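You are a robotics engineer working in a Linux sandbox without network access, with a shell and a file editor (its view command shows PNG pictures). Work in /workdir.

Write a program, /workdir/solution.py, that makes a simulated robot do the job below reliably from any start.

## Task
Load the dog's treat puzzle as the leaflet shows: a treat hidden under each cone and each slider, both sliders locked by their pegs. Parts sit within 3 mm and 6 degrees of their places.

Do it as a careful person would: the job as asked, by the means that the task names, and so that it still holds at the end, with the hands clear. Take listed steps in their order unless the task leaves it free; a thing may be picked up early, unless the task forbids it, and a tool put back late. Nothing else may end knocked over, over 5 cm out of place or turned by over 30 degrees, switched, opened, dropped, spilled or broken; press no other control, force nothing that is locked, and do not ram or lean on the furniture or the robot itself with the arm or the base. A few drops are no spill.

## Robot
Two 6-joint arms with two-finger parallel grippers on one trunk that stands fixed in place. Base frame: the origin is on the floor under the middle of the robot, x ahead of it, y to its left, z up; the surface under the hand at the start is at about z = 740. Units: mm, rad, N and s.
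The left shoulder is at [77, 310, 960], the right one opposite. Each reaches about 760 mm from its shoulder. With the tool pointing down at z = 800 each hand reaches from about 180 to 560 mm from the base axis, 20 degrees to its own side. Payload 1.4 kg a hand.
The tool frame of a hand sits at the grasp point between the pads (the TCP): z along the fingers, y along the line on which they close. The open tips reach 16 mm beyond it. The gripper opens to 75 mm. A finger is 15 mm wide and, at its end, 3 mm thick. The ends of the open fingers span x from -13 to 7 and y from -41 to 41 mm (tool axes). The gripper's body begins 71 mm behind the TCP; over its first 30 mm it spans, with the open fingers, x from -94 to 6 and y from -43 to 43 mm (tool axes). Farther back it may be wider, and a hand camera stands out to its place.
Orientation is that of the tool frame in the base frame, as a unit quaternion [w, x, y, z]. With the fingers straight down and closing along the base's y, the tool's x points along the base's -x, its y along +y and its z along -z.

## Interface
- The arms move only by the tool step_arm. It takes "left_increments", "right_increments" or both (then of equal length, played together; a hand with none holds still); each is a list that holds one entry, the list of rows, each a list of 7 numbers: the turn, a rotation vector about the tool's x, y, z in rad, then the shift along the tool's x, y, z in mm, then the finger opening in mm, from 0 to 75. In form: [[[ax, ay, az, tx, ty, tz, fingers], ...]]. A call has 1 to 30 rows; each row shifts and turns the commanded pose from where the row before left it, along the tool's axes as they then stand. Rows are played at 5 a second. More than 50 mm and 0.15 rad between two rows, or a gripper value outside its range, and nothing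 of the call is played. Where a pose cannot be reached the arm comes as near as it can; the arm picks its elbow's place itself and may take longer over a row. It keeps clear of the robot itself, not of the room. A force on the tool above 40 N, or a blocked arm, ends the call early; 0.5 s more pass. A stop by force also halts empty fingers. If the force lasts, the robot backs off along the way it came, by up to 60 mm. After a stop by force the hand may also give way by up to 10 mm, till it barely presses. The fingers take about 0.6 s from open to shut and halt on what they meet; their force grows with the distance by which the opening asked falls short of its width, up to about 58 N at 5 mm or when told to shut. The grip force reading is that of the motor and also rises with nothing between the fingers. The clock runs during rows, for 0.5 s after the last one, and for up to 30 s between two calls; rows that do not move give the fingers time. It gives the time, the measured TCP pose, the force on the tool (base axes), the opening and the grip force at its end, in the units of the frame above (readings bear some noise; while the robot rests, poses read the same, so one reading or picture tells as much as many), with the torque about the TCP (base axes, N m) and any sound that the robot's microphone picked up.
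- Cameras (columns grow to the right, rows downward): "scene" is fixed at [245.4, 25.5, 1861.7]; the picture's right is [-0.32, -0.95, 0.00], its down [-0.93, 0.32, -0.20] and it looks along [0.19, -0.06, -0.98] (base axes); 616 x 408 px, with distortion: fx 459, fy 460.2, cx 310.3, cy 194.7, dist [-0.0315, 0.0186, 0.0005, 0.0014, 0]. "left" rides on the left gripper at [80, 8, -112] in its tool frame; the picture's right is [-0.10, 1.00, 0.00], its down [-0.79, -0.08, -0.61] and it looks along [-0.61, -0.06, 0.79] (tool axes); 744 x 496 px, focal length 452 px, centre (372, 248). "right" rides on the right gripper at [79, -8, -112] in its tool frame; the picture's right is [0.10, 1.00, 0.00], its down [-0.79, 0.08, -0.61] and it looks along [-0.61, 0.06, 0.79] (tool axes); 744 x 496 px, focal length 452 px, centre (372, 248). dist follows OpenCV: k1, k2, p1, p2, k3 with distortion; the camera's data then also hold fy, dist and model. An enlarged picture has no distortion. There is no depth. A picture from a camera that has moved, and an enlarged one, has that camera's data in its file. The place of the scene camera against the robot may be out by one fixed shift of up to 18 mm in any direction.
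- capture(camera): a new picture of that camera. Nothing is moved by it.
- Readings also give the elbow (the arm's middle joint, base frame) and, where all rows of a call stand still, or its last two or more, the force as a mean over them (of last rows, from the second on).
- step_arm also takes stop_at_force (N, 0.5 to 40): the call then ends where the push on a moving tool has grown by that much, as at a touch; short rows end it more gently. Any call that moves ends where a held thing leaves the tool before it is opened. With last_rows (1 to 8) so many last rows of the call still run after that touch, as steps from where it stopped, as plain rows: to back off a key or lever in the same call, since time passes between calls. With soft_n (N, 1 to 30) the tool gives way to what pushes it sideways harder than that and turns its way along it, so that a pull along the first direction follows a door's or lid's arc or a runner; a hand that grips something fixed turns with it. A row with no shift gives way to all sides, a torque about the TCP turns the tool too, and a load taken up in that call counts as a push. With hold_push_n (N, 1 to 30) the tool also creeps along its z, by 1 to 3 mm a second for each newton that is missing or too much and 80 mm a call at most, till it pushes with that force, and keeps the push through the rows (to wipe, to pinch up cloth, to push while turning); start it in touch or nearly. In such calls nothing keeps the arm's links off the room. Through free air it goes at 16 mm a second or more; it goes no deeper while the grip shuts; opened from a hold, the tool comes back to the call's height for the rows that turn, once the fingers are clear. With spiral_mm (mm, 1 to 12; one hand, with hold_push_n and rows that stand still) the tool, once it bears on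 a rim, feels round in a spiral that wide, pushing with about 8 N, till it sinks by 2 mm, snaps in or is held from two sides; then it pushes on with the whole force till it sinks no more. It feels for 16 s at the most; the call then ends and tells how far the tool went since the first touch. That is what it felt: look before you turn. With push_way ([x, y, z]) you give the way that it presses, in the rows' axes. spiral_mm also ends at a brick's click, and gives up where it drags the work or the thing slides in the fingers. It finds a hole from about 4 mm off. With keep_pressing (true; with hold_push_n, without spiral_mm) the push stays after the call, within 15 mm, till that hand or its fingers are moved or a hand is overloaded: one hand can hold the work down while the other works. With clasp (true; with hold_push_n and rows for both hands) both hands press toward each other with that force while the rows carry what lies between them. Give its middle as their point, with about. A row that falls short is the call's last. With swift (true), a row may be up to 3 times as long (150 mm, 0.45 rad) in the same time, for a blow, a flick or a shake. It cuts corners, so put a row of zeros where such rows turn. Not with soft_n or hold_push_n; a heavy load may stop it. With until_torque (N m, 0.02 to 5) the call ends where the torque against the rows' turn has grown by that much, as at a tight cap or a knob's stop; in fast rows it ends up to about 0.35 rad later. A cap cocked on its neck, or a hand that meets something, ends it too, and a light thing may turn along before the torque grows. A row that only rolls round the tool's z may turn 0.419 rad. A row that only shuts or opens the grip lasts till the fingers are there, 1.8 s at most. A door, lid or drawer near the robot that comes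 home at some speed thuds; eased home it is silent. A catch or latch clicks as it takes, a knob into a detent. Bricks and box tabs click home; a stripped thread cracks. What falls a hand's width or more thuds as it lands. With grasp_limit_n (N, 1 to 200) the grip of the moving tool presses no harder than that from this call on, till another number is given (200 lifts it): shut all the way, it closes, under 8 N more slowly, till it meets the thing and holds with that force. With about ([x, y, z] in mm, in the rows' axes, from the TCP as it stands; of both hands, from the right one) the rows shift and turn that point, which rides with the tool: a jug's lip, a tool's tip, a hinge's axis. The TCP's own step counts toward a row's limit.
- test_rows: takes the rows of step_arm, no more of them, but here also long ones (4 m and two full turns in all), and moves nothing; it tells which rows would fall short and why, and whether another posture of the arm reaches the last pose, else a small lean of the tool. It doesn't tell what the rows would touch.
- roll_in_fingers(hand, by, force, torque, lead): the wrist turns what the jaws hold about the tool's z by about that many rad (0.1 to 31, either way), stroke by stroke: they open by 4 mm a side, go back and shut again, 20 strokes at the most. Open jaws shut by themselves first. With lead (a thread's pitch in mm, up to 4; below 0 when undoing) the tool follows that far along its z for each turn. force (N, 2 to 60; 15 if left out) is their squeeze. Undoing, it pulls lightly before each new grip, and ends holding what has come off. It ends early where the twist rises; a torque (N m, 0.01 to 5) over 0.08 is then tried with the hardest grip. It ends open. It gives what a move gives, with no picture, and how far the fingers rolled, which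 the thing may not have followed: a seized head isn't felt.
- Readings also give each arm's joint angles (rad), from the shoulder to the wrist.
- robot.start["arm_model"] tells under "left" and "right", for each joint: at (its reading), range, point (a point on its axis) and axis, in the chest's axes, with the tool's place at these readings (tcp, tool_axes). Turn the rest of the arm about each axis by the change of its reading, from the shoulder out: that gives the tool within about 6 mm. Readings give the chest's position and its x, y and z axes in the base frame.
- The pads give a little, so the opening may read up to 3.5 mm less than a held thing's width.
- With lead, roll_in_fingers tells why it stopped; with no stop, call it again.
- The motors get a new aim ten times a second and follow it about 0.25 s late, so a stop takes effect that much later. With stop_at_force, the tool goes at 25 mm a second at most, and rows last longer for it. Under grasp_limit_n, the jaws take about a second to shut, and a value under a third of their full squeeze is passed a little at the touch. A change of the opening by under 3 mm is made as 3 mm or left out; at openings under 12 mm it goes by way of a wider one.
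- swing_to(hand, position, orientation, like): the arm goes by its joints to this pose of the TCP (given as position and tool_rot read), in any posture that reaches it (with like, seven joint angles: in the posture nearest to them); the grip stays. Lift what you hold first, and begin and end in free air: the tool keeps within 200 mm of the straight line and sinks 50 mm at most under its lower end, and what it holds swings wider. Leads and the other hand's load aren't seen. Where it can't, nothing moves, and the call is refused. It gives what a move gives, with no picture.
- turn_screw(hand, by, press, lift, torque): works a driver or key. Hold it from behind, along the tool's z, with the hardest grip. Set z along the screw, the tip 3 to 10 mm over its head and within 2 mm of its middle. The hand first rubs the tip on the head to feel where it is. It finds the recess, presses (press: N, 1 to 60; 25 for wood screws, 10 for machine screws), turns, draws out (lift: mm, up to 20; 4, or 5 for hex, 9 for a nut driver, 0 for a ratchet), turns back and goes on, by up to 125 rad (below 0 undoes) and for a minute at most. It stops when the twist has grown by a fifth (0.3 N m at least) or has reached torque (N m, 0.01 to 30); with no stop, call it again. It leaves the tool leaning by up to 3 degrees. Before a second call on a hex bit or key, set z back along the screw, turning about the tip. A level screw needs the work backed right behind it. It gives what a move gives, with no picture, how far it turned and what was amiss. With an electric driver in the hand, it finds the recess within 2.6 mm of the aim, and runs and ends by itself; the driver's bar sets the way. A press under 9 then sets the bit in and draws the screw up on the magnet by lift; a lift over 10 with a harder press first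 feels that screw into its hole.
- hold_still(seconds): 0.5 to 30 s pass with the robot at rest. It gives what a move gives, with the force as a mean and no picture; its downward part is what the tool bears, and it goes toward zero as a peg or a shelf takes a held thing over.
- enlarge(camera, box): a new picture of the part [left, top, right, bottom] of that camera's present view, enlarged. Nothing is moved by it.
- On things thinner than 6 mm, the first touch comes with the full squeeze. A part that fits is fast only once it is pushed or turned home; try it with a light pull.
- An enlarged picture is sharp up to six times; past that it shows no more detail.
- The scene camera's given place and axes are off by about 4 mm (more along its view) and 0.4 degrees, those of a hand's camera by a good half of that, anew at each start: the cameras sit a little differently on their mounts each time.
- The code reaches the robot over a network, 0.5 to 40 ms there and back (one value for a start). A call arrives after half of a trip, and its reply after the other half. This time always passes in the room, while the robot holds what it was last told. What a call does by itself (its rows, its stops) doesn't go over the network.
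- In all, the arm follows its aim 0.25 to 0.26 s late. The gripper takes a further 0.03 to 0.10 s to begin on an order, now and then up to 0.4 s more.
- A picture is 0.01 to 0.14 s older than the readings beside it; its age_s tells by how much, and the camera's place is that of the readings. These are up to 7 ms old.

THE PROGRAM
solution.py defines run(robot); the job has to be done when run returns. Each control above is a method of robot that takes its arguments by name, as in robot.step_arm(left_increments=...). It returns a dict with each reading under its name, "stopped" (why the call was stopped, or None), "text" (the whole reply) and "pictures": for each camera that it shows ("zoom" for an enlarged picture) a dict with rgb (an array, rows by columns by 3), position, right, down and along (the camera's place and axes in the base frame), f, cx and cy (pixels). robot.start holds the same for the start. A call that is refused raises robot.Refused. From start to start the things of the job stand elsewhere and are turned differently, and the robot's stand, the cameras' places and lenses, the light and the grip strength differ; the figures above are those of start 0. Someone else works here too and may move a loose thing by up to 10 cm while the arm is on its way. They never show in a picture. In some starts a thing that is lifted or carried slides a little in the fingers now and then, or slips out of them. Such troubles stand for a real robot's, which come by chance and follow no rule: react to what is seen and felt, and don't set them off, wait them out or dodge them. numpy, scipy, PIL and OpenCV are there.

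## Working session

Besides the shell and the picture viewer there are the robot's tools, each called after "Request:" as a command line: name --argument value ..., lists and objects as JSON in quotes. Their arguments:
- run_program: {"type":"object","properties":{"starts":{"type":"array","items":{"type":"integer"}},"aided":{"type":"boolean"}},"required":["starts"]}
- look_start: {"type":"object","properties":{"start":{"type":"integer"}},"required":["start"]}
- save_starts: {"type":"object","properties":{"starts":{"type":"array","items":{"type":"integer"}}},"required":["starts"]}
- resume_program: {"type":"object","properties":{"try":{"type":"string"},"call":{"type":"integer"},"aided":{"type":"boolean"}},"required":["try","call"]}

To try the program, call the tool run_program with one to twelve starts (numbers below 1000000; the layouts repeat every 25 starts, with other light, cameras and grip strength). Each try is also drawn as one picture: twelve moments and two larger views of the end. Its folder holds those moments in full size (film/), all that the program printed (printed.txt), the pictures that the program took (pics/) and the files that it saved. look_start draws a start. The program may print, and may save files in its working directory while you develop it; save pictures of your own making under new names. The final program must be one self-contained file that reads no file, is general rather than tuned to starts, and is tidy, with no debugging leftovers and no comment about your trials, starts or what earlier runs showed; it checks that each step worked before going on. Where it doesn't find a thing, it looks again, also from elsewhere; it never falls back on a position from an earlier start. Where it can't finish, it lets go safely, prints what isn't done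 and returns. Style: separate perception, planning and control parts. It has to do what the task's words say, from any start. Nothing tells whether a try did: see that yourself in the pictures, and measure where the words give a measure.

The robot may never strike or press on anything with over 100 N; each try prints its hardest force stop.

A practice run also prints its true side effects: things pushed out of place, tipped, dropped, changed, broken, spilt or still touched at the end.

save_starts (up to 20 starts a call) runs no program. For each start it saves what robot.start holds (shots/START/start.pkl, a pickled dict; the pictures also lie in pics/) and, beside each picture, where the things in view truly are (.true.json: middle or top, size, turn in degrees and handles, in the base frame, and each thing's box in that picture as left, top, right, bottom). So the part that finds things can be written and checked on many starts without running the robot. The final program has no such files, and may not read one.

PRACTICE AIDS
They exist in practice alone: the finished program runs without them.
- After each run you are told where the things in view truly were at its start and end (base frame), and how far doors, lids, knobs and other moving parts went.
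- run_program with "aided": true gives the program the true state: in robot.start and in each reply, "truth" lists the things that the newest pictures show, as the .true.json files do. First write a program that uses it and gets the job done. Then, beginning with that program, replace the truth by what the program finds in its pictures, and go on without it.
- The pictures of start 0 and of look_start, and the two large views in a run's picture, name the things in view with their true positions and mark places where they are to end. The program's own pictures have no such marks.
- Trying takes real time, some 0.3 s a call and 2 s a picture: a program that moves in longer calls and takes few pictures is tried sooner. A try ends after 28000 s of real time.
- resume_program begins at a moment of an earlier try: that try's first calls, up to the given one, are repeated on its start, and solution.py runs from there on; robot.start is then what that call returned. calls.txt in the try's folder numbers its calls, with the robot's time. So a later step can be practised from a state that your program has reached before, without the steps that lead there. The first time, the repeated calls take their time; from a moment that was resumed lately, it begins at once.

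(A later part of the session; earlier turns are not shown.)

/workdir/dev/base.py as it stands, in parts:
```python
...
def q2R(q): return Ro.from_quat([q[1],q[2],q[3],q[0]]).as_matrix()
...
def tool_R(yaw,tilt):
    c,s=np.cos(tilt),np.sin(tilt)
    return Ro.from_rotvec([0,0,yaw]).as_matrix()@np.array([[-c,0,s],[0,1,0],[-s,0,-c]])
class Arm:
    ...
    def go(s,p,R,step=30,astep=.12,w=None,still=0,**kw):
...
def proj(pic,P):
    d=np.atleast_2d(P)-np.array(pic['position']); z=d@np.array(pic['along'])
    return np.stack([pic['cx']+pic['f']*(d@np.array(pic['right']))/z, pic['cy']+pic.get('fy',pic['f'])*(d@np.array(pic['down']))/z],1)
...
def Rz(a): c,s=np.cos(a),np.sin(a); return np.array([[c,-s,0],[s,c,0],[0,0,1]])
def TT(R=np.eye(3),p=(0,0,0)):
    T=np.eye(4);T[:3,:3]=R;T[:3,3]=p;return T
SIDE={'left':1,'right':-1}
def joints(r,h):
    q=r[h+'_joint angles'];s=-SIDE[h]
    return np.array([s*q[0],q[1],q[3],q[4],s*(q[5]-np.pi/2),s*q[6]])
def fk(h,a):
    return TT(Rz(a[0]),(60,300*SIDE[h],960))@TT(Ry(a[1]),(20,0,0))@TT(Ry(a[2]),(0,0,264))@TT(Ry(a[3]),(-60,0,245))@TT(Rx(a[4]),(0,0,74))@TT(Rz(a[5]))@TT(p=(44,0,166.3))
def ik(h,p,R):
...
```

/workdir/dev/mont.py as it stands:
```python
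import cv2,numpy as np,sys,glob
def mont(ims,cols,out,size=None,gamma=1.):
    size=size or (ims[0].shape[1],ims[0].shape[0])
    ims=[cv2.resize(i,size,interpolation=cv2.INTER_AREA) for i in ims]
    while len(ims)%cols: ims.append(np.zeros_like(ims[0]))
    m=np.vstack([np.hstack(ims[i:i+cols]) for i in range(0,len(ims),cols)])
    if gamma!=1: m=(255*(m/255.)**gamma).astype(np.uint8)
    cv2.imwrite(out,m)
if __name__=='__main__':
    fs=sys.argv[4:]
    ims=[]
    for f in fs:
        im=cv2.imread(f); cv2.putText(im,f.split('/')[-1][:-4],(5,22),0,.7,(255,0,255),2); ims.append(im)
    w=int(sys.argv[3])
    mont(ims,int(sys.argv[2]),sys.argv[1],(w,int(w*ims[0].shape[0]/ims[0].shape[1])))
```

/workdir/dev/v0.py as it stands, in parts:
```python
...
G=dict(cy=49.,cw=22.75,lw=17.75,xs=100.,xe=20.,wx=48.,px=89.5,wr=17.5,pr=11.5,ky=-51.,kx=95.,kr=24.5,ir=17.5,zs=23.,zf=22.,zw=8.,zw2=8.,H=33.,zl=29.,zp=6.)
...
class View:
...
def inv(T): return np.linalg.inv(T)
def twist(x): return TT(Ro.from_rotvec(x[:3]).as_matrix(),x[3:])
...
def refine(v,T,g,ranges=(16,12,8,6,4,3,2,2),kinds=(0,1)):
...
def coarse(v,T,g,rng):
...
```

Request:
run_program --starts '[9]'

```text
start 9: the program ran to its end; ended at 15 s after 12 calls; force stops 0; side effects: none; picture: runs/007_start9/film.png
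truly, at the start (base frame, mm): puzzle board middle [496.0, -104.0, 756.0], turned 6.0 degrees; round dog treat middle [491.0, 74.0, 746.0], turned 129.0 degrees; round dog treat middle [443.0, 142.0, 746.0], turned -142.0 degrees; round dog treat middle [290.0, 175.0, 746.0], turned -98.0 degrees; round dog treat middle [365.0, -258.0, 746.0], turned -113.0 degrees; round dog treat middle [430.0, -305.0, 746.0], turned 157.0 degrees; puzzle cone middle [530.0, 177.0, 764.0], turned -71.0 degrees; puzzle cone middle [507.0, 279.0, 764.0], turned -155.0 degrees; puzzle cone middle [574.0, -428.0, 764.0], turned 15.0 degrees; puzzle slider middle [614.0, 75.0, 756.0], turned -149.0 degrees; locking peg middle [604.0, 253.0, 765.0], turned -2.0 degrees; puzzle slider middle [557.0, -313.0, 756.0], turned 86.0 degrees; locking peg middle [495.0, -257.0, 765.0], turned 31.0 degrees
truly, at the end (base frame, mm): puzzle board middle [496.0, -104.0, 756.0], turned 6.0 degrees; round dog treat middle [491.0, 74.0, 746.0], turned 129.0 degrees; round dog treat middle [443.0, 142.0, 746.0], turned -142.0 degrees; round dog treat middle [290.0, 175.0, 746.0], turned -98.0 degrees; round dog treat middle [430.0, -305.0, 746.0], turned 157.0 degrees; puzzle cone middle [530.0, 177.0, 764.0], turned -71.0 degrees; puzzle cone middle [507.0, 279.0, 764.0], turned -155.0 degrees; puzzle cone middle [574.0, -428.0, 764.0], turned 15.0 degrees; puzzle slider middle [614.0, 75.0, 756.0], turned -149.0 degrees; locking peg middle [604.0, 253.0, 765.0], turned -2.0 degrees; puzzle slider middle [557.0, -313.0, 756.0], turned 86.0 degrees; locking peg middle [495.0, -257.0, 765.0], turned 31.0 degrees; puzzle leaflet middle [805.0, -7.0, 873.0], turned -94.0 degrees
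right cmd [492.41 -83.97 842.48] err [0.99 1.17 1.22] rot [ 0.24 -0.07  0.2 ] F [-3.9, -1.3, -0.2] w 75.0 None [] t 2.8 1.56
[24.41 54.6  54.72 67.9   7.69 71.68]
right cmd [ 482.75 -131.45  875.09] err [19.95  6.35 -2.89] rot [ 1.61 -4.84 -0.24] F [-3.1, -0.5, -1.9] w 75.0 None [] t 4.7 1.14
[18.62 59.42 39.88 77.29 -0.79 30.6 ]
right cmd [ 482.75 -131.45  875.09] err [20.25  6.55 -2.89] rot [ 1.48 -4.95 -0.35] F [-3.6, -1.5, -1.4] w 75.0 None [] t 6.4 0.96
[18.62 59.47 39.82 77.29 -0.79 30.6 ]
every row is in reach
right cmd [ 482.75 -131.45  870.09] err [16.25  5.35 -2.59] rot [ 1.13 -3.87 -0.23] F [2.0, 0.5, -0.3] w 75.0 None [] t 7.4 0.49
[18.62 59.7  40.51 77.52 -0.79 30.6 ] [18.59 59.52 40.86 81.27 -0.97 30.32]
right cmd [ 482.75 -131.45  865.09] err [ 8.55  2.65 -2.19] rot [ 0.51 -2.08 -0.21] F [2.6, 0.8, 1.0] w 75.0 None [] t 8.3 0.5
[18.62 59.47 42.23 77.81 -0.79 30.6 ] [18.59 59.4  42.21 80.03 -0.97 30.32]
right cmd [ 482.75 -131.45  875.09] err [19.55  6.35 -2.49] rot [ 1.49 -4.83 -0.24] F [-5.2, -1.7, -1.5] w 75.0 None [] t 9.2 0.51
[18.62 59.42 39.88 77.29 -0.79 30.6 ] [18.59 59.69 39.4  82.57 -0.97 30.32]
right cmd [ 482.75 -131.45  885.09] err [33.95 11.65 -3.69] rot [ 2.64 -8.29 -0.17] F [-6.2, -2.0, -2.9] w 75.0 None [] t 10.4 0.62
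[18.62 59.87 36.73 76.38 -0.79 30.6 ] [18.59 60.25 36.03 85.37 -0.97 30.32]
right cmd [ 509.21 -154.04  901.95] err [1.19 0.14 0.95] rot [ 0.06  0.02 -0.2 ] F [2.9, 1.4, 0.2] w 75.0 None [] t 12.1 0.93
[17.99 50.42 49.22 70.42  0.13  0.17] [-0.03, 0.02, -0.04]
right cmd [ 484.93 -161.93  903.46] err [ 1.07 -0.27  0.94] rot [-0.06  0.05 -0.15] F [-2.3, -0.4, -1.2] w 75.0 None [] t 13.0 0.82
[17.88 50.48 48.82 76.78  0.01  0.11] [-0.03, 0.0, 0.01]
right cmd [ 468.89 -167.14  905.94] err [2.31 0.74 1.36] rot [ 0.18 -0.43 -0.05] F [-3.8, -1.2, 0.0] w 75.0 None [] t 14.0 0.54
[17.99 50.19 49.27 79.98  0.01  0.11] [0.01, -0.05, -0.02]
right cmd [ 453.05 -172.29  909.6 ] err [15.55  4.99 -3.8 ] rot [ 1.31 -3.56 -0.06] F [3.0, 0.7, 0.0] w 75.0 None [] t 14.9 0.51
[17.99 50.19 49.68 80.27 -0.1   0.11] [0.09, -0.21, 0.01]
```

```bash
cd /workdir/dev; cat >> a3.py <<'EOF'
    x=s.x
    for d,ee in zip(S,e):
        if np.linalg.norm(ee[3:])>2.8:
            B=d['B']@TT(Rz(x[12]),[x[13],x[14],0]);true=B@inv(d['T'])@inv(M)
            print('OUT',st,h,np.degrees(d['a']).round(1),'cmd-read',d['cmd'][:3,3]-d['tool'][:3,3],'true-read',true[:3,3]-d['tool'][:3,3],np.degrees(Ro.from_matrix(true[:3,:3]@d['tool'][:3,:3].T).as_rotvec()),'res',ee[3:],np.degrees(ee[:3]/200))
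    if st>1: print('OUT a3,a4',[tuple(np.degrees(d['a'][2:4]).round().astype(int).tolist()) for d in S])
EOF
python3 a3.py | grep OUT | cut -c1-330
```

```text
OUT 5 left [-48.1  64.1  33.6  72.5   3.2  19.7] cmd-read [-0.04 -0.73  0.39] true-read [ -0.23  23.71 -15.13] [ 4.62  3.06 -2.6 ] res [ 5.88 -2.84  4.52] [0.66 1.25 0.03]
OUT 5 left [-56.5  60.   42.4  79.1  -5.2  72.7] cmd-read [ 0.27 -0.37 -0.49] true-read [10.15 10.22 -3.43] [ 2.57  1.84 -2.37] res [ 1.23  5.63 -5.93] [-0.86 -0.21 -0.42]
OUT 5 left [-53.1  64.2  32.5  80.2  -3.8 -76.2] cmd-read [-5.35  5.86  0.57] true-read [ -4.    28.33 -19.81] [ 5.76  3.83 -2.69] res [3.49 6.85 9.96] [-2.02  0.42  0.14]
OUT 5 left [-62.8  67.6  27.8  79.6  -5.7 -52.8] cmd-read [0.43 1.26 0.74] true-read [  7.01  24.28 -11.98] [ 4.81  1.87 -2.55] res [0.15 1.68 2.34] [-0.14  0.02 -0.06]
OUT 5 left [-32.7  51.9  59.9  63.4  19.4  76.3] cmd-read [-1.16 -0.25 -0.73] true-read [-0.56 12.2  -6.56] [ 1.63  1.83 -2.26] res [-2.15  0.05 -2.47] [-0.19  0.07  0.01]
OUT a3,a4 [(92, 33), (98, 26), (52, 69), (68, 56), (48, 80), (72, 53), (74, 54), (54, 66), (68, 64), (34, 72), (42, 79), (60, 55), (46, 70), (62, 70), (72, 48), (104, 31), (32, 80), (28, 80), (101, 35), (54, 75), (68, 61), (60, 63), (77, 56), (85, 43)]
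OUT a3,a4 [(80, 54), (104, 62), (134, 25), (86, 59), (78, 58), (102, 48), (91, 51), (66, 70), (77, 57), (76, 60), (100, 61), (105, 37), (85, 44), (92, 50), (89, 59), (109, 41), (105, 60), (109, 42), (47, 79), (69, 60), (80, 76), (47, 72), (96, 65), (89, 48)]
OUT a3,a4 [(61, 46), (84, 31), (61, 59), (62, 59), (56, 57), (45, 67), (38, 72), (54, 56), (43, 76), (47, 73), (41, 73), (34, 77), (66, 48), (52, 68), (27, 71), (67, 52), (42, 68), (54, 67), (80, 52), (63, 49), (100, 29), (75, 52), (37, 83), (59, 57)]
OUT 9 right [20.1 64.3 37.9 70.   4.4 32.3] cmd-read [-3.56 -0.7  -2.79] true-read [-34.24 -19.75 -20.18] [-5.2   8.08  2.75] res [17.65 -7.04 13.79] [ 1.75  3.76 -0.33]
OUT 9 right [22.2 43.9 71.5 60.3 -0.1 -2.1] cmd-read [-1.14  0.38 -0.7 ] true-read [ -4.91 -10.96   4.26] [-3.31  2.61  2.74] res [-6.14 -1.28 -6.09] [-0.07 -1.2   0.23]
OUT 9 right [37.  31.6 93.6 55.1 18.8 90. ] cmd-read [ 0.27  0.12 -0.53] true-read [ -9.67 -17.05  -4.35] [-5.41  3.41  3.01] res [ 0.02 -0.92  3.43] [ 0.18 -0.03 -0.14]
OUT 9 right [18.5 59.9 38.9 77.1 -1.1 30.4] cmd-read [-23.05  -7.45   3.29] true-read [-16.63 -10.51  -3.79] [-3.39  3.34  2.94] res [ 1.67  2.69 -0.44] [-0.43 -0.33  0.02]
OUT 9 right [ 30.2   6.5 129.2  27.6  -0.2   0.3] cmd-read [-0.76 -0.95 -2.76] true-read [17.93 -1.5  14.09] [-2.54 -1.25  2.16] res [-31.6   -3.69 -10.35] [ 0.31 -5.03  0.2 ]
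OUT 9 right [ 40.6  26.7 104.4  34.9  13.9  45.2] cmd-read [ 0.93  0.38 -1.14] true-read [ -7.22 -19.77  -6.05] [-5.91  2.63  2.36] res [-0.02 -2.36  1.86] [ 0.01 -0.03  0.06]
OUT a3,a4 [(78, 58), (80, 46), (82, 58), (87, 54), (99, 53), (81, 60), (55, 69), (80, 52), (108, 43), (38, 70), (72, 60), (110, 35), (94, 55), (72, 62), (55, 68), (39, 77), (129, 28), (104, 35)]
```

```bash
cd /workdir; cat > solution.py <<'EOF'
import sys; sys.path.insert(0,'/workdir/dev')
from v0 import *
import io,contextlib
G.update(cy=50,cw=22.68,lw=17.62,xs=100.1,xe=19.8,wx=48,px=90,wr=17.25,pr=11.34,ky=-50,kx=95,kr=24.25,ir=17.25,zs=22,zf=22,zw=8.3,zw2=8.3,zl=29,zp=8.3)
def run(robot):
    log=[];h='right';rng=np.random.default_rng(0)
    a=Arm(robot,h,log)
    B=TT(Rz(np.radians(6)),(496,-104,740))
    for q in ([22,44,71,60,0,0],[20.1,64.3,37.9,70.,4.4,32.3],[30.2,6.5,129.2,27.6,-0.2,0.3],[18.5,59.9,38.9,82,-1.1,30.4],[22,44,71,60,0,0],[20,70,25,60,0,0],[22,44,71,60,0,0]):
        T=fk(h,np.radians(q))
        with contextlib.redirect_stdout(io.StringIO()): a.go(T[:3,3],T[:3,:3],still=1)
        r=a.r;print(q)
        for wait in (0,.5,1,3):
            if wait: r=robot.hold_still(seconds=wait)
            v=View(robot.capture(camera=h)['pictures'][h])
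            tool=TT(q2R(r[h+'_tool_rot']),r[h+'_position'])
            log.append((v.rgb.astype(np.uint8),v.T,tool,joints(r,h),r['time_s'],q))
    out=[e for e in log if e[0] is not None and not isinstance(e[0],str)]
    pickle.dump(out,open('log.pkl','wb'))
EOF
cat > dev/a4.py <<'EOF'
from v0 import *
G.update(cy=50,cw=22.68,lw=17.62,xs=100.1,xe=19.8,wx=48,px=90,wr=17.25,pr=11.34,ky=-50,kx=95,kr=24.25,ir=17.25,zs=22,zf=22,zw=8.3,zw2=8.3,zl=29,zp=8.3)
import sys
B=TT(Rz(np.radians(6)),(496,-104,740));rng=np.random.default_rng(0);h='right'
for rgb,C,tool,a,t,q in pickle.load(open(sys.argv[1],'rb')):
    v=View(dict(rgb=rgb,f=452.2,cx=372,cy=248,right=C[:3,0],down=C[:3,1],along=C[:3,2],position=C[:3,3]))
    T0=inv(fk(h,a+np.radians([.25,1.46,-1.49,4.9,2.1,-2.9]))@inv(tool)@C)@B
    T,n,m,rms=max([refine(v,coarse(v,T0,G,rng),G) for k in range(3)],key=lambda r:r[1])
    true=B@inv(T)@inv(v.T)@tool
    print(t,np.degrees(a).round(1),n,m,(true[:3,3]-tool[:3,3]).round(1),np.degrees(Ro.from_matrix(true[:3,:3]@tool[:3,:3].T).as_rotvec()).round(1))
EOF
```

```text
(no output)
```

Request:
run_program --starts '[9]'

```text
start 9: the program ran to its end; ended at 56 s after 56 calls; force stops 2, the hardest at 40 N; side effects: none; picture: runs/008_start9/film.png
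truly, at the start (base frame, mm): puzzle board middle [496.0, -104.0, 756.0], turned 6.0 degrees; round dog treat middle [491.0, 74.0, 746.0], turned 129.0 degrees; round dog treat middle [443.0, 142.0, 746.0], turned -142.0 degrees; round dog treat middle [290.0, 175.0, 746.0], turned -98.0 degrees; round dog treat middle [365.0, -258.0, 746.0], turned -113.0 degrees; round dog treat middle [430.0, -305.0, 746.0], turned 157.0 degrees; puzzle cone middle [530.0, 177.0, 764.0], turned -71.0 degrees; puzzle cone middle [507.0, 279.0, 764.0], turned -155.0 degrees; puzzle cone middle [574.0, -428.0, 764.0], turned 15.0 degrees; puzzle slider middle [614.0, 75.0, 756.0], turned -149.0 degrees; locking peg middle [604.0, 253.0, 765.0], turned -2.0 degrees; puzzle slider middle [557.0, -313.0, 756.0], turned 86.0 degrees; locking peg middle [495.0, -257.0, 765.0], turned 31.0 degrees
truly, at the end (base frame, mm): puzzle board middle [496.0, -104.0, 756.0], turned 6.0 degrees; round dog treat middle [491.0, 74.0, 746.0], turned 129.0 degrees; round dog treat middle [443.0, 142.0, 746.0], turned -142.0 degrees; round dog treat middle [290.0, 175.0, 746.0], turned -98.0 degrees; round dog treat middle [430.0, -305.0, 746.0], turned 157.0 degrees; puzzle cone middle [530.0, 177.0, 764.0], turned -71.0 degrees; puzzle cone middle [507.0, 279.0, 764.0], turned -155.0 degrees; puzzle cone middle [574.0, -428.0, 764.0], turned 15.0 degrees; puzzle slider middle [614.0, 75.0, 756.0], turned -149.0 degrees; locking peg middle [604.0, 253.0, 765.0], turned -2.0 degrees; puzzle slider middle [557.0, -313.0, 756.0], turned 86.0 degrees; locking peg middle [495.0, -257.0, 765.0], turned 31.0 degrees; puzzle leaflet middle [805.0, -7.0, 873.0], turned -94.0 degrees
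[22, 44, 71, 60, 0, 0]
[20.1, 64.3, 37.9, 70.0, 4.4, 32.3]
[30.2, 6.5, 129.2, 27.6, -0.2, 0.3]
[18.5, 59.9, 38.9, 82, -1.1, 30.4]
[22, 44, 71, 60, 0, 0]
[20, 70, 25, 60, 0, 0]
[22, 44, 71, 60, 0, 0]
```

```bash
cd /workdir/dev; python3 a4.py $(ls -d ../runs/*_start9 | tail -1)/log.pkl
```

```text
2.4 [22.  44.3 70.4 60.2  0.2  0.1] 251 413 [ 2.  -9.2 -0.5] [-3.7  3.7  3.1]
3.5 [22.  44.3 70.4 60.2  0.2  0.1] 260 418 [ 2.  -9.2 -0.6] [-3.7  3.7  3.1]
5.0 [22.  44.3 70.3 60.2  0.2  0.1] 263 416 [ 2.  -9.3 -0.5] [-3.7  3.7  3.1]
8.6 [21.9 44.3 70.3 60.2  0.2  0.1] 258 422 [ 1.9 -9.3 -0.5] [-3.7  3.7  3. ]
10.8 [20.1 64.2 38.5 69.7  4.3 31.9] 217 307 [-13.8 -12.6 -12.5] [-4.4  6.1  3.1]
11.9 [20.1 64.2 38.4 69.7  4.3 31.9] 224 314 [ -7.1 -10.4  -4.5] [-3.8  4.2  3. ]
13.5 [20.1 64.2 38.3 69.7  4.3 31.9] 225 306 [ -7.  -10.4  -4.6] [-3.8  4.2  3. ]
17.1 [20.1 64.2 38.3 69.7  4.3 31.9] 210 304 [ -7.  -10.5  -4.5] [-3.7  4.2  3. ]
19.4 [ 30.2   6.8 128.9  27.7   0.    0.5] 288 462 [30.  -1.  12.7] [-2.7 -1.   2.4]
20.5 [ 30.2   6.8 129.2  27.7   0.    0.5] 215 316 [  4.7 -14.8  -5.5] [-4.8  2.9  2.5]
22.1 [ 30.2   6.8 129.2  27.7   0.    0.5] 212 319 [  4.9 -14.9  -5.6] [-4.8  2.9  2.5]
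25.7 [ 30.2   6.8 129.2  27.7   0.    0.5] 211 317 [  4.7 -14.7  -5.6] [-4.8  2.9  2.5]
27.9 [18.5 59.4 39.3 78.1 -1.  30.1] 193 337 [-21.3 -14.5 -18.3] [-4.9  8.4  3.1]
29.0 [18.5 59.7 39.3 77.  -1.  30.1] 204 340 [ -7.1 -10.2  -7.9] [-3.7  4.7  3.1]
30.6 [18.5 59.7 39.  77.  -1.  30.1] 209 342 [-3.2 -8.7 -3.4] [-3.3  3.5  3. ]
34.1 [18.5 59.7 39.  77.  -1.  30.1] 207 341 [-3.4 -8.7 -3.4] [-3.4  3.4  3. ]
36.1 [22.  44.2 70.5 60.3  0.   0.1] 261 420 [ 8.  -9.1  3.9] [-3.3  2.7  2.8]
37.2 [22.  44.2 70.7 60.3  0.   0.1] 250 412 [  2.1 -11.1  -0.7] [-3.8  3.8  2.8]
38.8 [22.  44.2 70.8 60.3  0.   0. ] 252 407 [  2.1 -11.1  -0.8] [-3.7  3.8  2.8]
42.4 [22.  44.2 70.8 60.3  0.   0. ] 256 412 [  2.2 -11.2  -0.9] [-3.7  3.8  2.9]
44.4 [20.  70.5 23.2 60.   0.1  0.1] 121 211 [-32.8 -20.3 -43.1] [-6.4  9.4  2.5]
45.4 [20.  69.5 23.3 58.7 -0.3  0.1] 38 221 [-34.7 -48.9 -33.4] [-14.7  10.5  -3.4]
46.2 [19.7 68.8 27.5 57.4 -1.9  0.3] 37 242 [-60.7 -40.5 -43.5] [-9.  16.6 -3.1]
47.3 [19.6 70.3 30.5 59.8 -2.   0.3] 125 207 [-11.2 -14.7  -8.6] [-4.   3.1  2.3]
49.3 [21.6 45.6 72.2 61.9 -2.1 -0.3] 263 406 [41.2  3.6 34.4] [-0.5 -4.2  2.8]
50.4 [21.6 45.5 72.2 61.2 -2.1 -0.3] 266 423 [20.2 -4.4 13.5] [-2.1  0.2  2.8]
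52.0 [21.6 45.5 72.6 61.2 -2.1 -0.3] 226 390 [  3.  -11.1  -0.3] [-3.4  3.7  2.9]
55.6 [21.6 45.5 72.6 61.1 -2.1 -0.3] 230 387 [  3.  -11.1  -0.2] [-3.4  3.7  2.9]
```

```bash
cd /workdir/dev; cat > a5.py <<'EOF'
from v0 import *
from scipy.optimize import least_squares
D=pickle.load(open('ds1b.pkl','rb'))
for st in (1,5,9):
  for h in SIDE:
    S=[d for d in D if d['st']==st and d['h']==h]
    S=[d for i,d in enumerate(S) if d['a'][2]>.75 and (i==0 or S[i-1]['a'][2]>.75)]
    for d in S:
        v=d['pic'];R=np.stack([v['right'],v['down'],v['along']],1);U,_,W=np.linalg.svd(R);d['cam']=TT(U@W,v['position']);d['ai']=ik(h,d['tool'][:3,3],d['tool'][:3,:3])
        if d['ai'] is None: d['ai']=d['a']
    M=np.mean([inv(d['tool'])@d['cam'] for d in S],0);U,_,W=np.linalg.svd(M[:3,:3]);M[:3,:3]=U@W
    for mode in ('joint','alpha','two'):
        def f(x):
            o=[]
            for d in S:
                A=fk(h,d['ai']);T=fk(h,d['ai']+x[:6])
                if mode=='alpha': T[:3,3]=A[:3,3]+x[15]*(T[:3,3]-A[:3,3])
                if mode=='two': T[:3,3]=fk(h,d['ai']+x[15:21])[:3,3]
                cam=T@inv(A)@d['cam']@twist(x[6:12])
                B=d['B']@TT(Rz(x[12]),[x[13],x[14],0])
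                E=inv(cam@inv(M))@(B@inv(d['T'])@inv(M))
                o+=list(Ro.from_matrix(E[:3,:3]).as_rotvec()*200)+list(E[:3,3])
            return np.array(o+list(x/np.array([.1]*6+[.004]*3+[2.5]*3+[.005,.3,.3]+[1 if mode=='alpha' else .05]*6)*.4))
        s=least_squares(f,np.zeros(21));e=s.fun[:-21].reshape(-1,6)
        print(st,h,mode,len(S),'rms',np.degrees(e[:,:3].std(0)/200),e[:,3:].std(0),'dq',np.degrees(s.x[:6]).round(1),'cam',s.x[9:12].round(1),s.x[13:15].round(1),np.degrees(s.x[15:]).round(1) if mode=='two' else s.x[15].round(2))
EOF
python3 a5.py
```

```text
1 left joint 16 rms [0.07 0.13 0.17] [0.6  0.62 0.65] dq [ 0.3  1.2 -0.4  1.1 -0.9 -0.3] cam [-1.2  3.8  0.2] [-0.7  0.4] 0.0
1 left alpha 16 rms [0.08 0.13 0.17] [0.56 0.6  0.67] dq [ 0.6  0.9  0.4  0.6 -0.9 -0.1] cam [-1.3  2.6  1.2] [-0.5  0.2] 0.71
1 left two 16 rms [0.08 0.13 0.17] [0.55 0.61 0.66] dq [ 0.6  0.6  0.6  0.6 -0.9 -0. ] cam [-1.3  2.7  1.1] [-0.5  0.2] [ 0.4  0.7  0.2  0.5 -0.5 -0.1]
1 right joint 24 rms [0.08 0.19 0.1 ] [0.64 0.76 0.81] dq [-0.5  0.7  0.   0.6 -0.3 -1.7] cam [-0.3  1.4  1.4] [-2.1 -1.9] 0.0
1 right alpha 24 rms [0.04 0.19 0.1 ] [0.63 0.77 0.82] dq [-0.8  0.4  1.1 -0.  -0.3 -2. ] cam [-0.7  0.8  1.8] [-1.7 -1.5] 0.52
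1 right two 24 rms [0.04 0.19 0.1 ] [0.64 0.78 0.8 ] dq [-0.9  0.5  0.5  0.5 -0.3 -2. ] cam [0.1 0.8 1.9] [-1.7 -1.5] [-0.5  0.2  0.6 -0.1 -0.4 -2.1]
5 left joint 18 rms [0.13 0.16 0.16] [1.26 0.97 1.17] dq [ 1.2  2.6 -1.8  3.4 -0.2  4.2] cam [ 1.1  4.2 -0.6] [ 2.1 -2.6] 0.0
5 left alpha 18 rms [0.13 0.15 0.15] [1.09 0.86 1.28] dq [ 1.8  1.9 -0.4  2.8 -0.2  4.7] cam [2.  1.1 1.7] [ 1.5 -1.7] 0.66
5 left two 18 rms [0.12 0.15 0.16] [1.08 0.87 1.24] dq [ 1.4  1.4  1.4  1.4 -0.2  4.4] cam [-1.8  0.5  2.6] [ 1.3 -1.6] [ 1.2  0.8  0.2  1.4 -0.1  8.3]
5 right joint 24 rms [0.11 0.18 0.14] [0.65 0.65 0.57] dq [ 0.3  0.1  0.4 -0.4  1.3 -0.2] cam [ 3.8  4.1 -1.8] [0.4 0.1] 0.0
5 right alpha 24 rms [0.11 0.17 0.14] [0.65 0.66 0.56] dq [ 0.3  0.1  0.5 -0.5  1.3 -0.2] cam [ 3.8  4.1 -1.8] [0.3 0.1] 0.83
5 right two 24 rms [0.11 0.17 0.14] [0.61 0.62 0.58] dq [ 0.1  0.   0.   0.   1.4 -0.3] cam [ 1.6  4.1 -2. ] [0.6 0.2] [ 0.2  0.2  0.3 -0.1  1.1  2.9]
9 left joint 11 rms [0.1  0.13 0.19] [0.64 0.98 0.97] dq [ 1.2  1.4 -0.5  2.1 -0.2 -2.7] cam [ 1.   3.8 -0.1] [-0.8  0.8] 0.0
9 left alpha 11 rms [0.11 0.13 0.18] [0.6  0.93 1.01] dq [ 1.5  1.1  0.   1.9 -0.2 -2.5] cam [0.5 2.2 0.8] [-0.6  0.5] 0.81
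9 left two 11 rms [0.1  0.13 0.18] [0.53 0.94 0.93] dq [ 1.5  1.   1.   1.  -0.2 -2.7] cam [-1.3  1.8  1.1] [-0.5  0.4] [ 1.8  0.7  0.1  1.4  1.8 -0. ]
9 right joint 14 rms [0.21 0.17 0.14] [1.38 2.15 2.3 ] dq [-0.3  2.9 -3.3  5.1  2.1 -2.7] cam [-0.9  2.6 -0.6] [-5.5 -1.7] 0.0
9 right alpha 14 rms [0.17 0.14 0.12] [1.52 1.48 1.77] dq [-2.3  1.7 -1.6  4.8  2.2 -4. ] cam [-1.6 -0.8  2.4] [-2.8 -0.3] 0.34
9 right two 14 rms [0.11 0.14 0.13] [1.65 1.38 1.52] dq [-1.2  1.6  1.6  1.6  2.2 -3.1] cam [ 6.4 -0.7  2.7] [-1.9 -0.5] [ -0.9  -0.1   0.4   0.5   0.6 -12.1]
```

```bash
cd /workdir; cat > solution.py <<'EOF'
import sys; sys.path.insert(0,'/workdir/dev')
from base import *
import io,contextlib
def run(robot):
    log=[]
    arms={h:Arm(robot,h,[]) for h in SIDE}
    def go(a,*x,**k):
        with contextlib.redirect_stdout(io.StringIO()): return a.go(*x,**k)
    for h in SIDE: go(arms[h],[200,520*SIDE[h],1000],tool_R(.8*SIDE[h],0))
    truth=robot.capture(camera='scene')['truth']
    h='right';a=arms[h];seen=set()
    for t in truth:
        c=np.array(t['centre'])
        if c[1]>-200 or t['name'] in seen or 'board' in t['name']: continue
        seen.add(t['name'])
        rad=np.arctan2(c[1]+300,c[0]-60)
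        for tilt,dist in ((0,60),(.45,55),(.75,60)):
            R=tool_R(rad,tilt if np.hypot(c[0]-60,c[1]+300)<520 or tilt>0 else .25)
            p=c+[0,0,t['size'][2]/2+15]-R[:,2]*dist
            if ik(h,p,R) is None: continue
            go(a,[a.p[0],a.p[1],max(a.p[2],900)],a.R,step=15);go(a,[p[0]-20,p[1],900],R,step=15)
            r=go(a,p,R,step=10,still=8);cap=robot.capture(camera=h);pic=cap['pictures'][h]
            u,v=proj(pic,c)[0];z=robot.enlarge(camera=h,box=[int(u-150),max(0,int(v-110)),int(u+150),int(v+90)])
            log.append((t,h,r,pic,z['pictures']['zoom'],cap['truth']))
    pickle.dump(log,open('log.pkl','wb'))
EOF
```

```text
(no output)
```

Request:
run_program --starts '[25,30]' --aided true

```text
start 25: the program ran to its end; ended at 63 s after 43 calls; force stops 0; side effects: none; picture: runs/009_start25/film.png
truly, at the start (base frame, mm): puzzle board middle [509.0, -101.0, 756.0], turned -173.0 degrees; round dog treat middle [400.0, 80.0, 746.0], turned 7.0 degrees; round dog treat middle [316.0, 102.0, 746.0], turned 156.0 degrees; round dog treat middle [504.0, 226.0, 746.0], turned 102.0 degrees; round dog treat middle [436.0, -370.0, 746.0], turned 73.0 degrees; round dog treat middle [370.0, -400.0, 746.0], turned 121.0 degrees; puzzle cone middle [495.0, 86.0, 764.0], turned 66.0 degrees; puzzle cone middle [522.0, 163.0, 764.0], turned -75.0 degrees; puzzle cone middle [530.0, -473.0, 764.0], turned 51.0 degrees; puzzle slider middle [630.0, 67.0, 756.0], turned -99.0 degrees; locking peg middle [594.0, 189.0, 765.0], turned -15.0 degrees; puzzle slider middle [694.0, -287.0, 756.0], turned -8.0 degrees; locking peg middle [569.0, -272.0, 765.0], turned -97.0 degrees
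truly, at the end (base frame, mm): puzzle board middle [509.0, -101.0, 756.0], turned -173.0 degrees; round dog treat middle [400.0, 80.0, 746.0], turned 7.0 degrees; round dog treat middle [316.0, 102.0, 746.0], turned 156.0 degrees; round dog treat middle [504.0, 226.0, 746.0], turned 102.0 degrees; round dog treat middle [436.0, -370.0, 746.0], turned 73.0 degrees; round dog treat middle [370.0, -400.0, 746.0], turned 121.0 degrees; puzzle cone middle [495.0, 86.0, 764.0], turned 66.0 degrees; puzzle cone middle [522.0, 163.0, 764.0], turned -75.0 degrees; puzzle cone middle [530.0, -473.0, 764.0], turned 51.0 degrees; puzzle slider middle [630.0, 67.0, 756.0], turned -99.0 degrees; locking peg middle [594.0, 189.0, 765.0], turned -15.0 degrees; puzzle slider middle [694.0, -287.0, 756.0], turned -8.0 degrees; locking peg middle [569.0, -272.0, 765.0], turned -97.0 degrees; puzzle leaflet middle [824.0, -30.0, 873.0], turned -86.0 degrees

start 30: the program ran to its end; ended at 82 s after 58 calls; force stops 0; side effects: none; picture: runs/009_start30/film.png
truly, at the start (base frame, mm): puzzle board middle [419.0, -113.0, 756.0], turned -176.0 degrees; round dog treat middle [347.0, 39.0, 746.0], turned 175.0 degrees; round dog treat middle [431.0, 172.0, 746.0], turned -67.0 degrees; round dog treat middle [477.0, 260.0, 746.0], turned 112.0 degrees; round dog treat middle [352.0, -269.0, 746.0], turned -36.0 degrees; round dog treat middle [470.0, -485.0, 746.0], turned 19.0 degrees; puzzle cone middle [499.0, 123.0, 764.0], turned 133.0 degrees; puzzle cone middle [597.0, 276.0, 764.0], turned -53.0 degrees; puzzle cone middle [634.0, -461.0, 764.0], turned 125.0 degrees; puzzle slider middle [607.0, 109.0, 756.0], turned 84.0 degrees; locking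 peg middle [706.0, 203.0, 765.0], turned -96.0 degrees; puzzle slider middle [434.0, -274.0, 756.0], turned -16.0 degrees; locking peg middle [594.0, -303.0, 765.0], turned -28.0 degrees
truly, at the end (base frame, mm): puzzle board middle [419.0, -113.0, 756.0], turned -176.0 degrees; round dog treat middle [347.0, 39.0, 746.0], turned 175.0 degrees; round dog treat middle [431.0, 172.0, 746.0], turned -67.0 degrees; round dog treat middle [477.0, 260.0, 746.0], turned 112.0 degrees; round dog treat middle [352.0, -269.0, 746.0], turned -36.0 degrees; puzzle cone middle [499.0, 123.0, 764.0], turned 133.0 degrees; puzzle cone middle [597.0, 276.0, 764.0], turned -53.0 degrees; puzzle cone middle [634.0, -461.0, 764.0], turned 125.0 degrees; puzzle slider middle [607.0, 109.0, 756.0], turned 84.0 degrees; locking peg middle [706.0, 203.0, 765.0], turned -96.0 degrees; puzzle slider middle [434.0, -274.0, 756.0], turned -16.0 degrees; locking peg middle [594.0, -303.0, 765.0], turned -28.0 degrees; puzzle leaflet middle [744.0, -172.0, 873.0], turned -94.0 degrees
```

```bash
cd /workdir; python3 dev/mont.py /tmp/a.png 4 480 runs/009_start25/pics/*zoom.png runs/009_start30/pics/*zoom.png; cat runs/009_start25/pics/*zoom.json | head -c 400
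```

```text
{"position": [357.0, -364.2, 939.0], "right": [0.0815, 0.9966, 0.0025], "down": [0.7881, -0.0661, 0.612], "along": [0.6101, -0.0478, -0.7909], "f": 1121.5, "cx": 372.0, "cy": 582.8, "age_s": 0.027}{"position": [293.5, -351.6, 882.6], "right": [0.0909, 0.995, -0.041], "down": [0.4542, -0.0047, 0.891], "along": [0.8863, -0.0996, -0.4523], "f": 1121.5, "cx": 372.0, "cy": 610.1, "age_s": 0.028}{"posit
```

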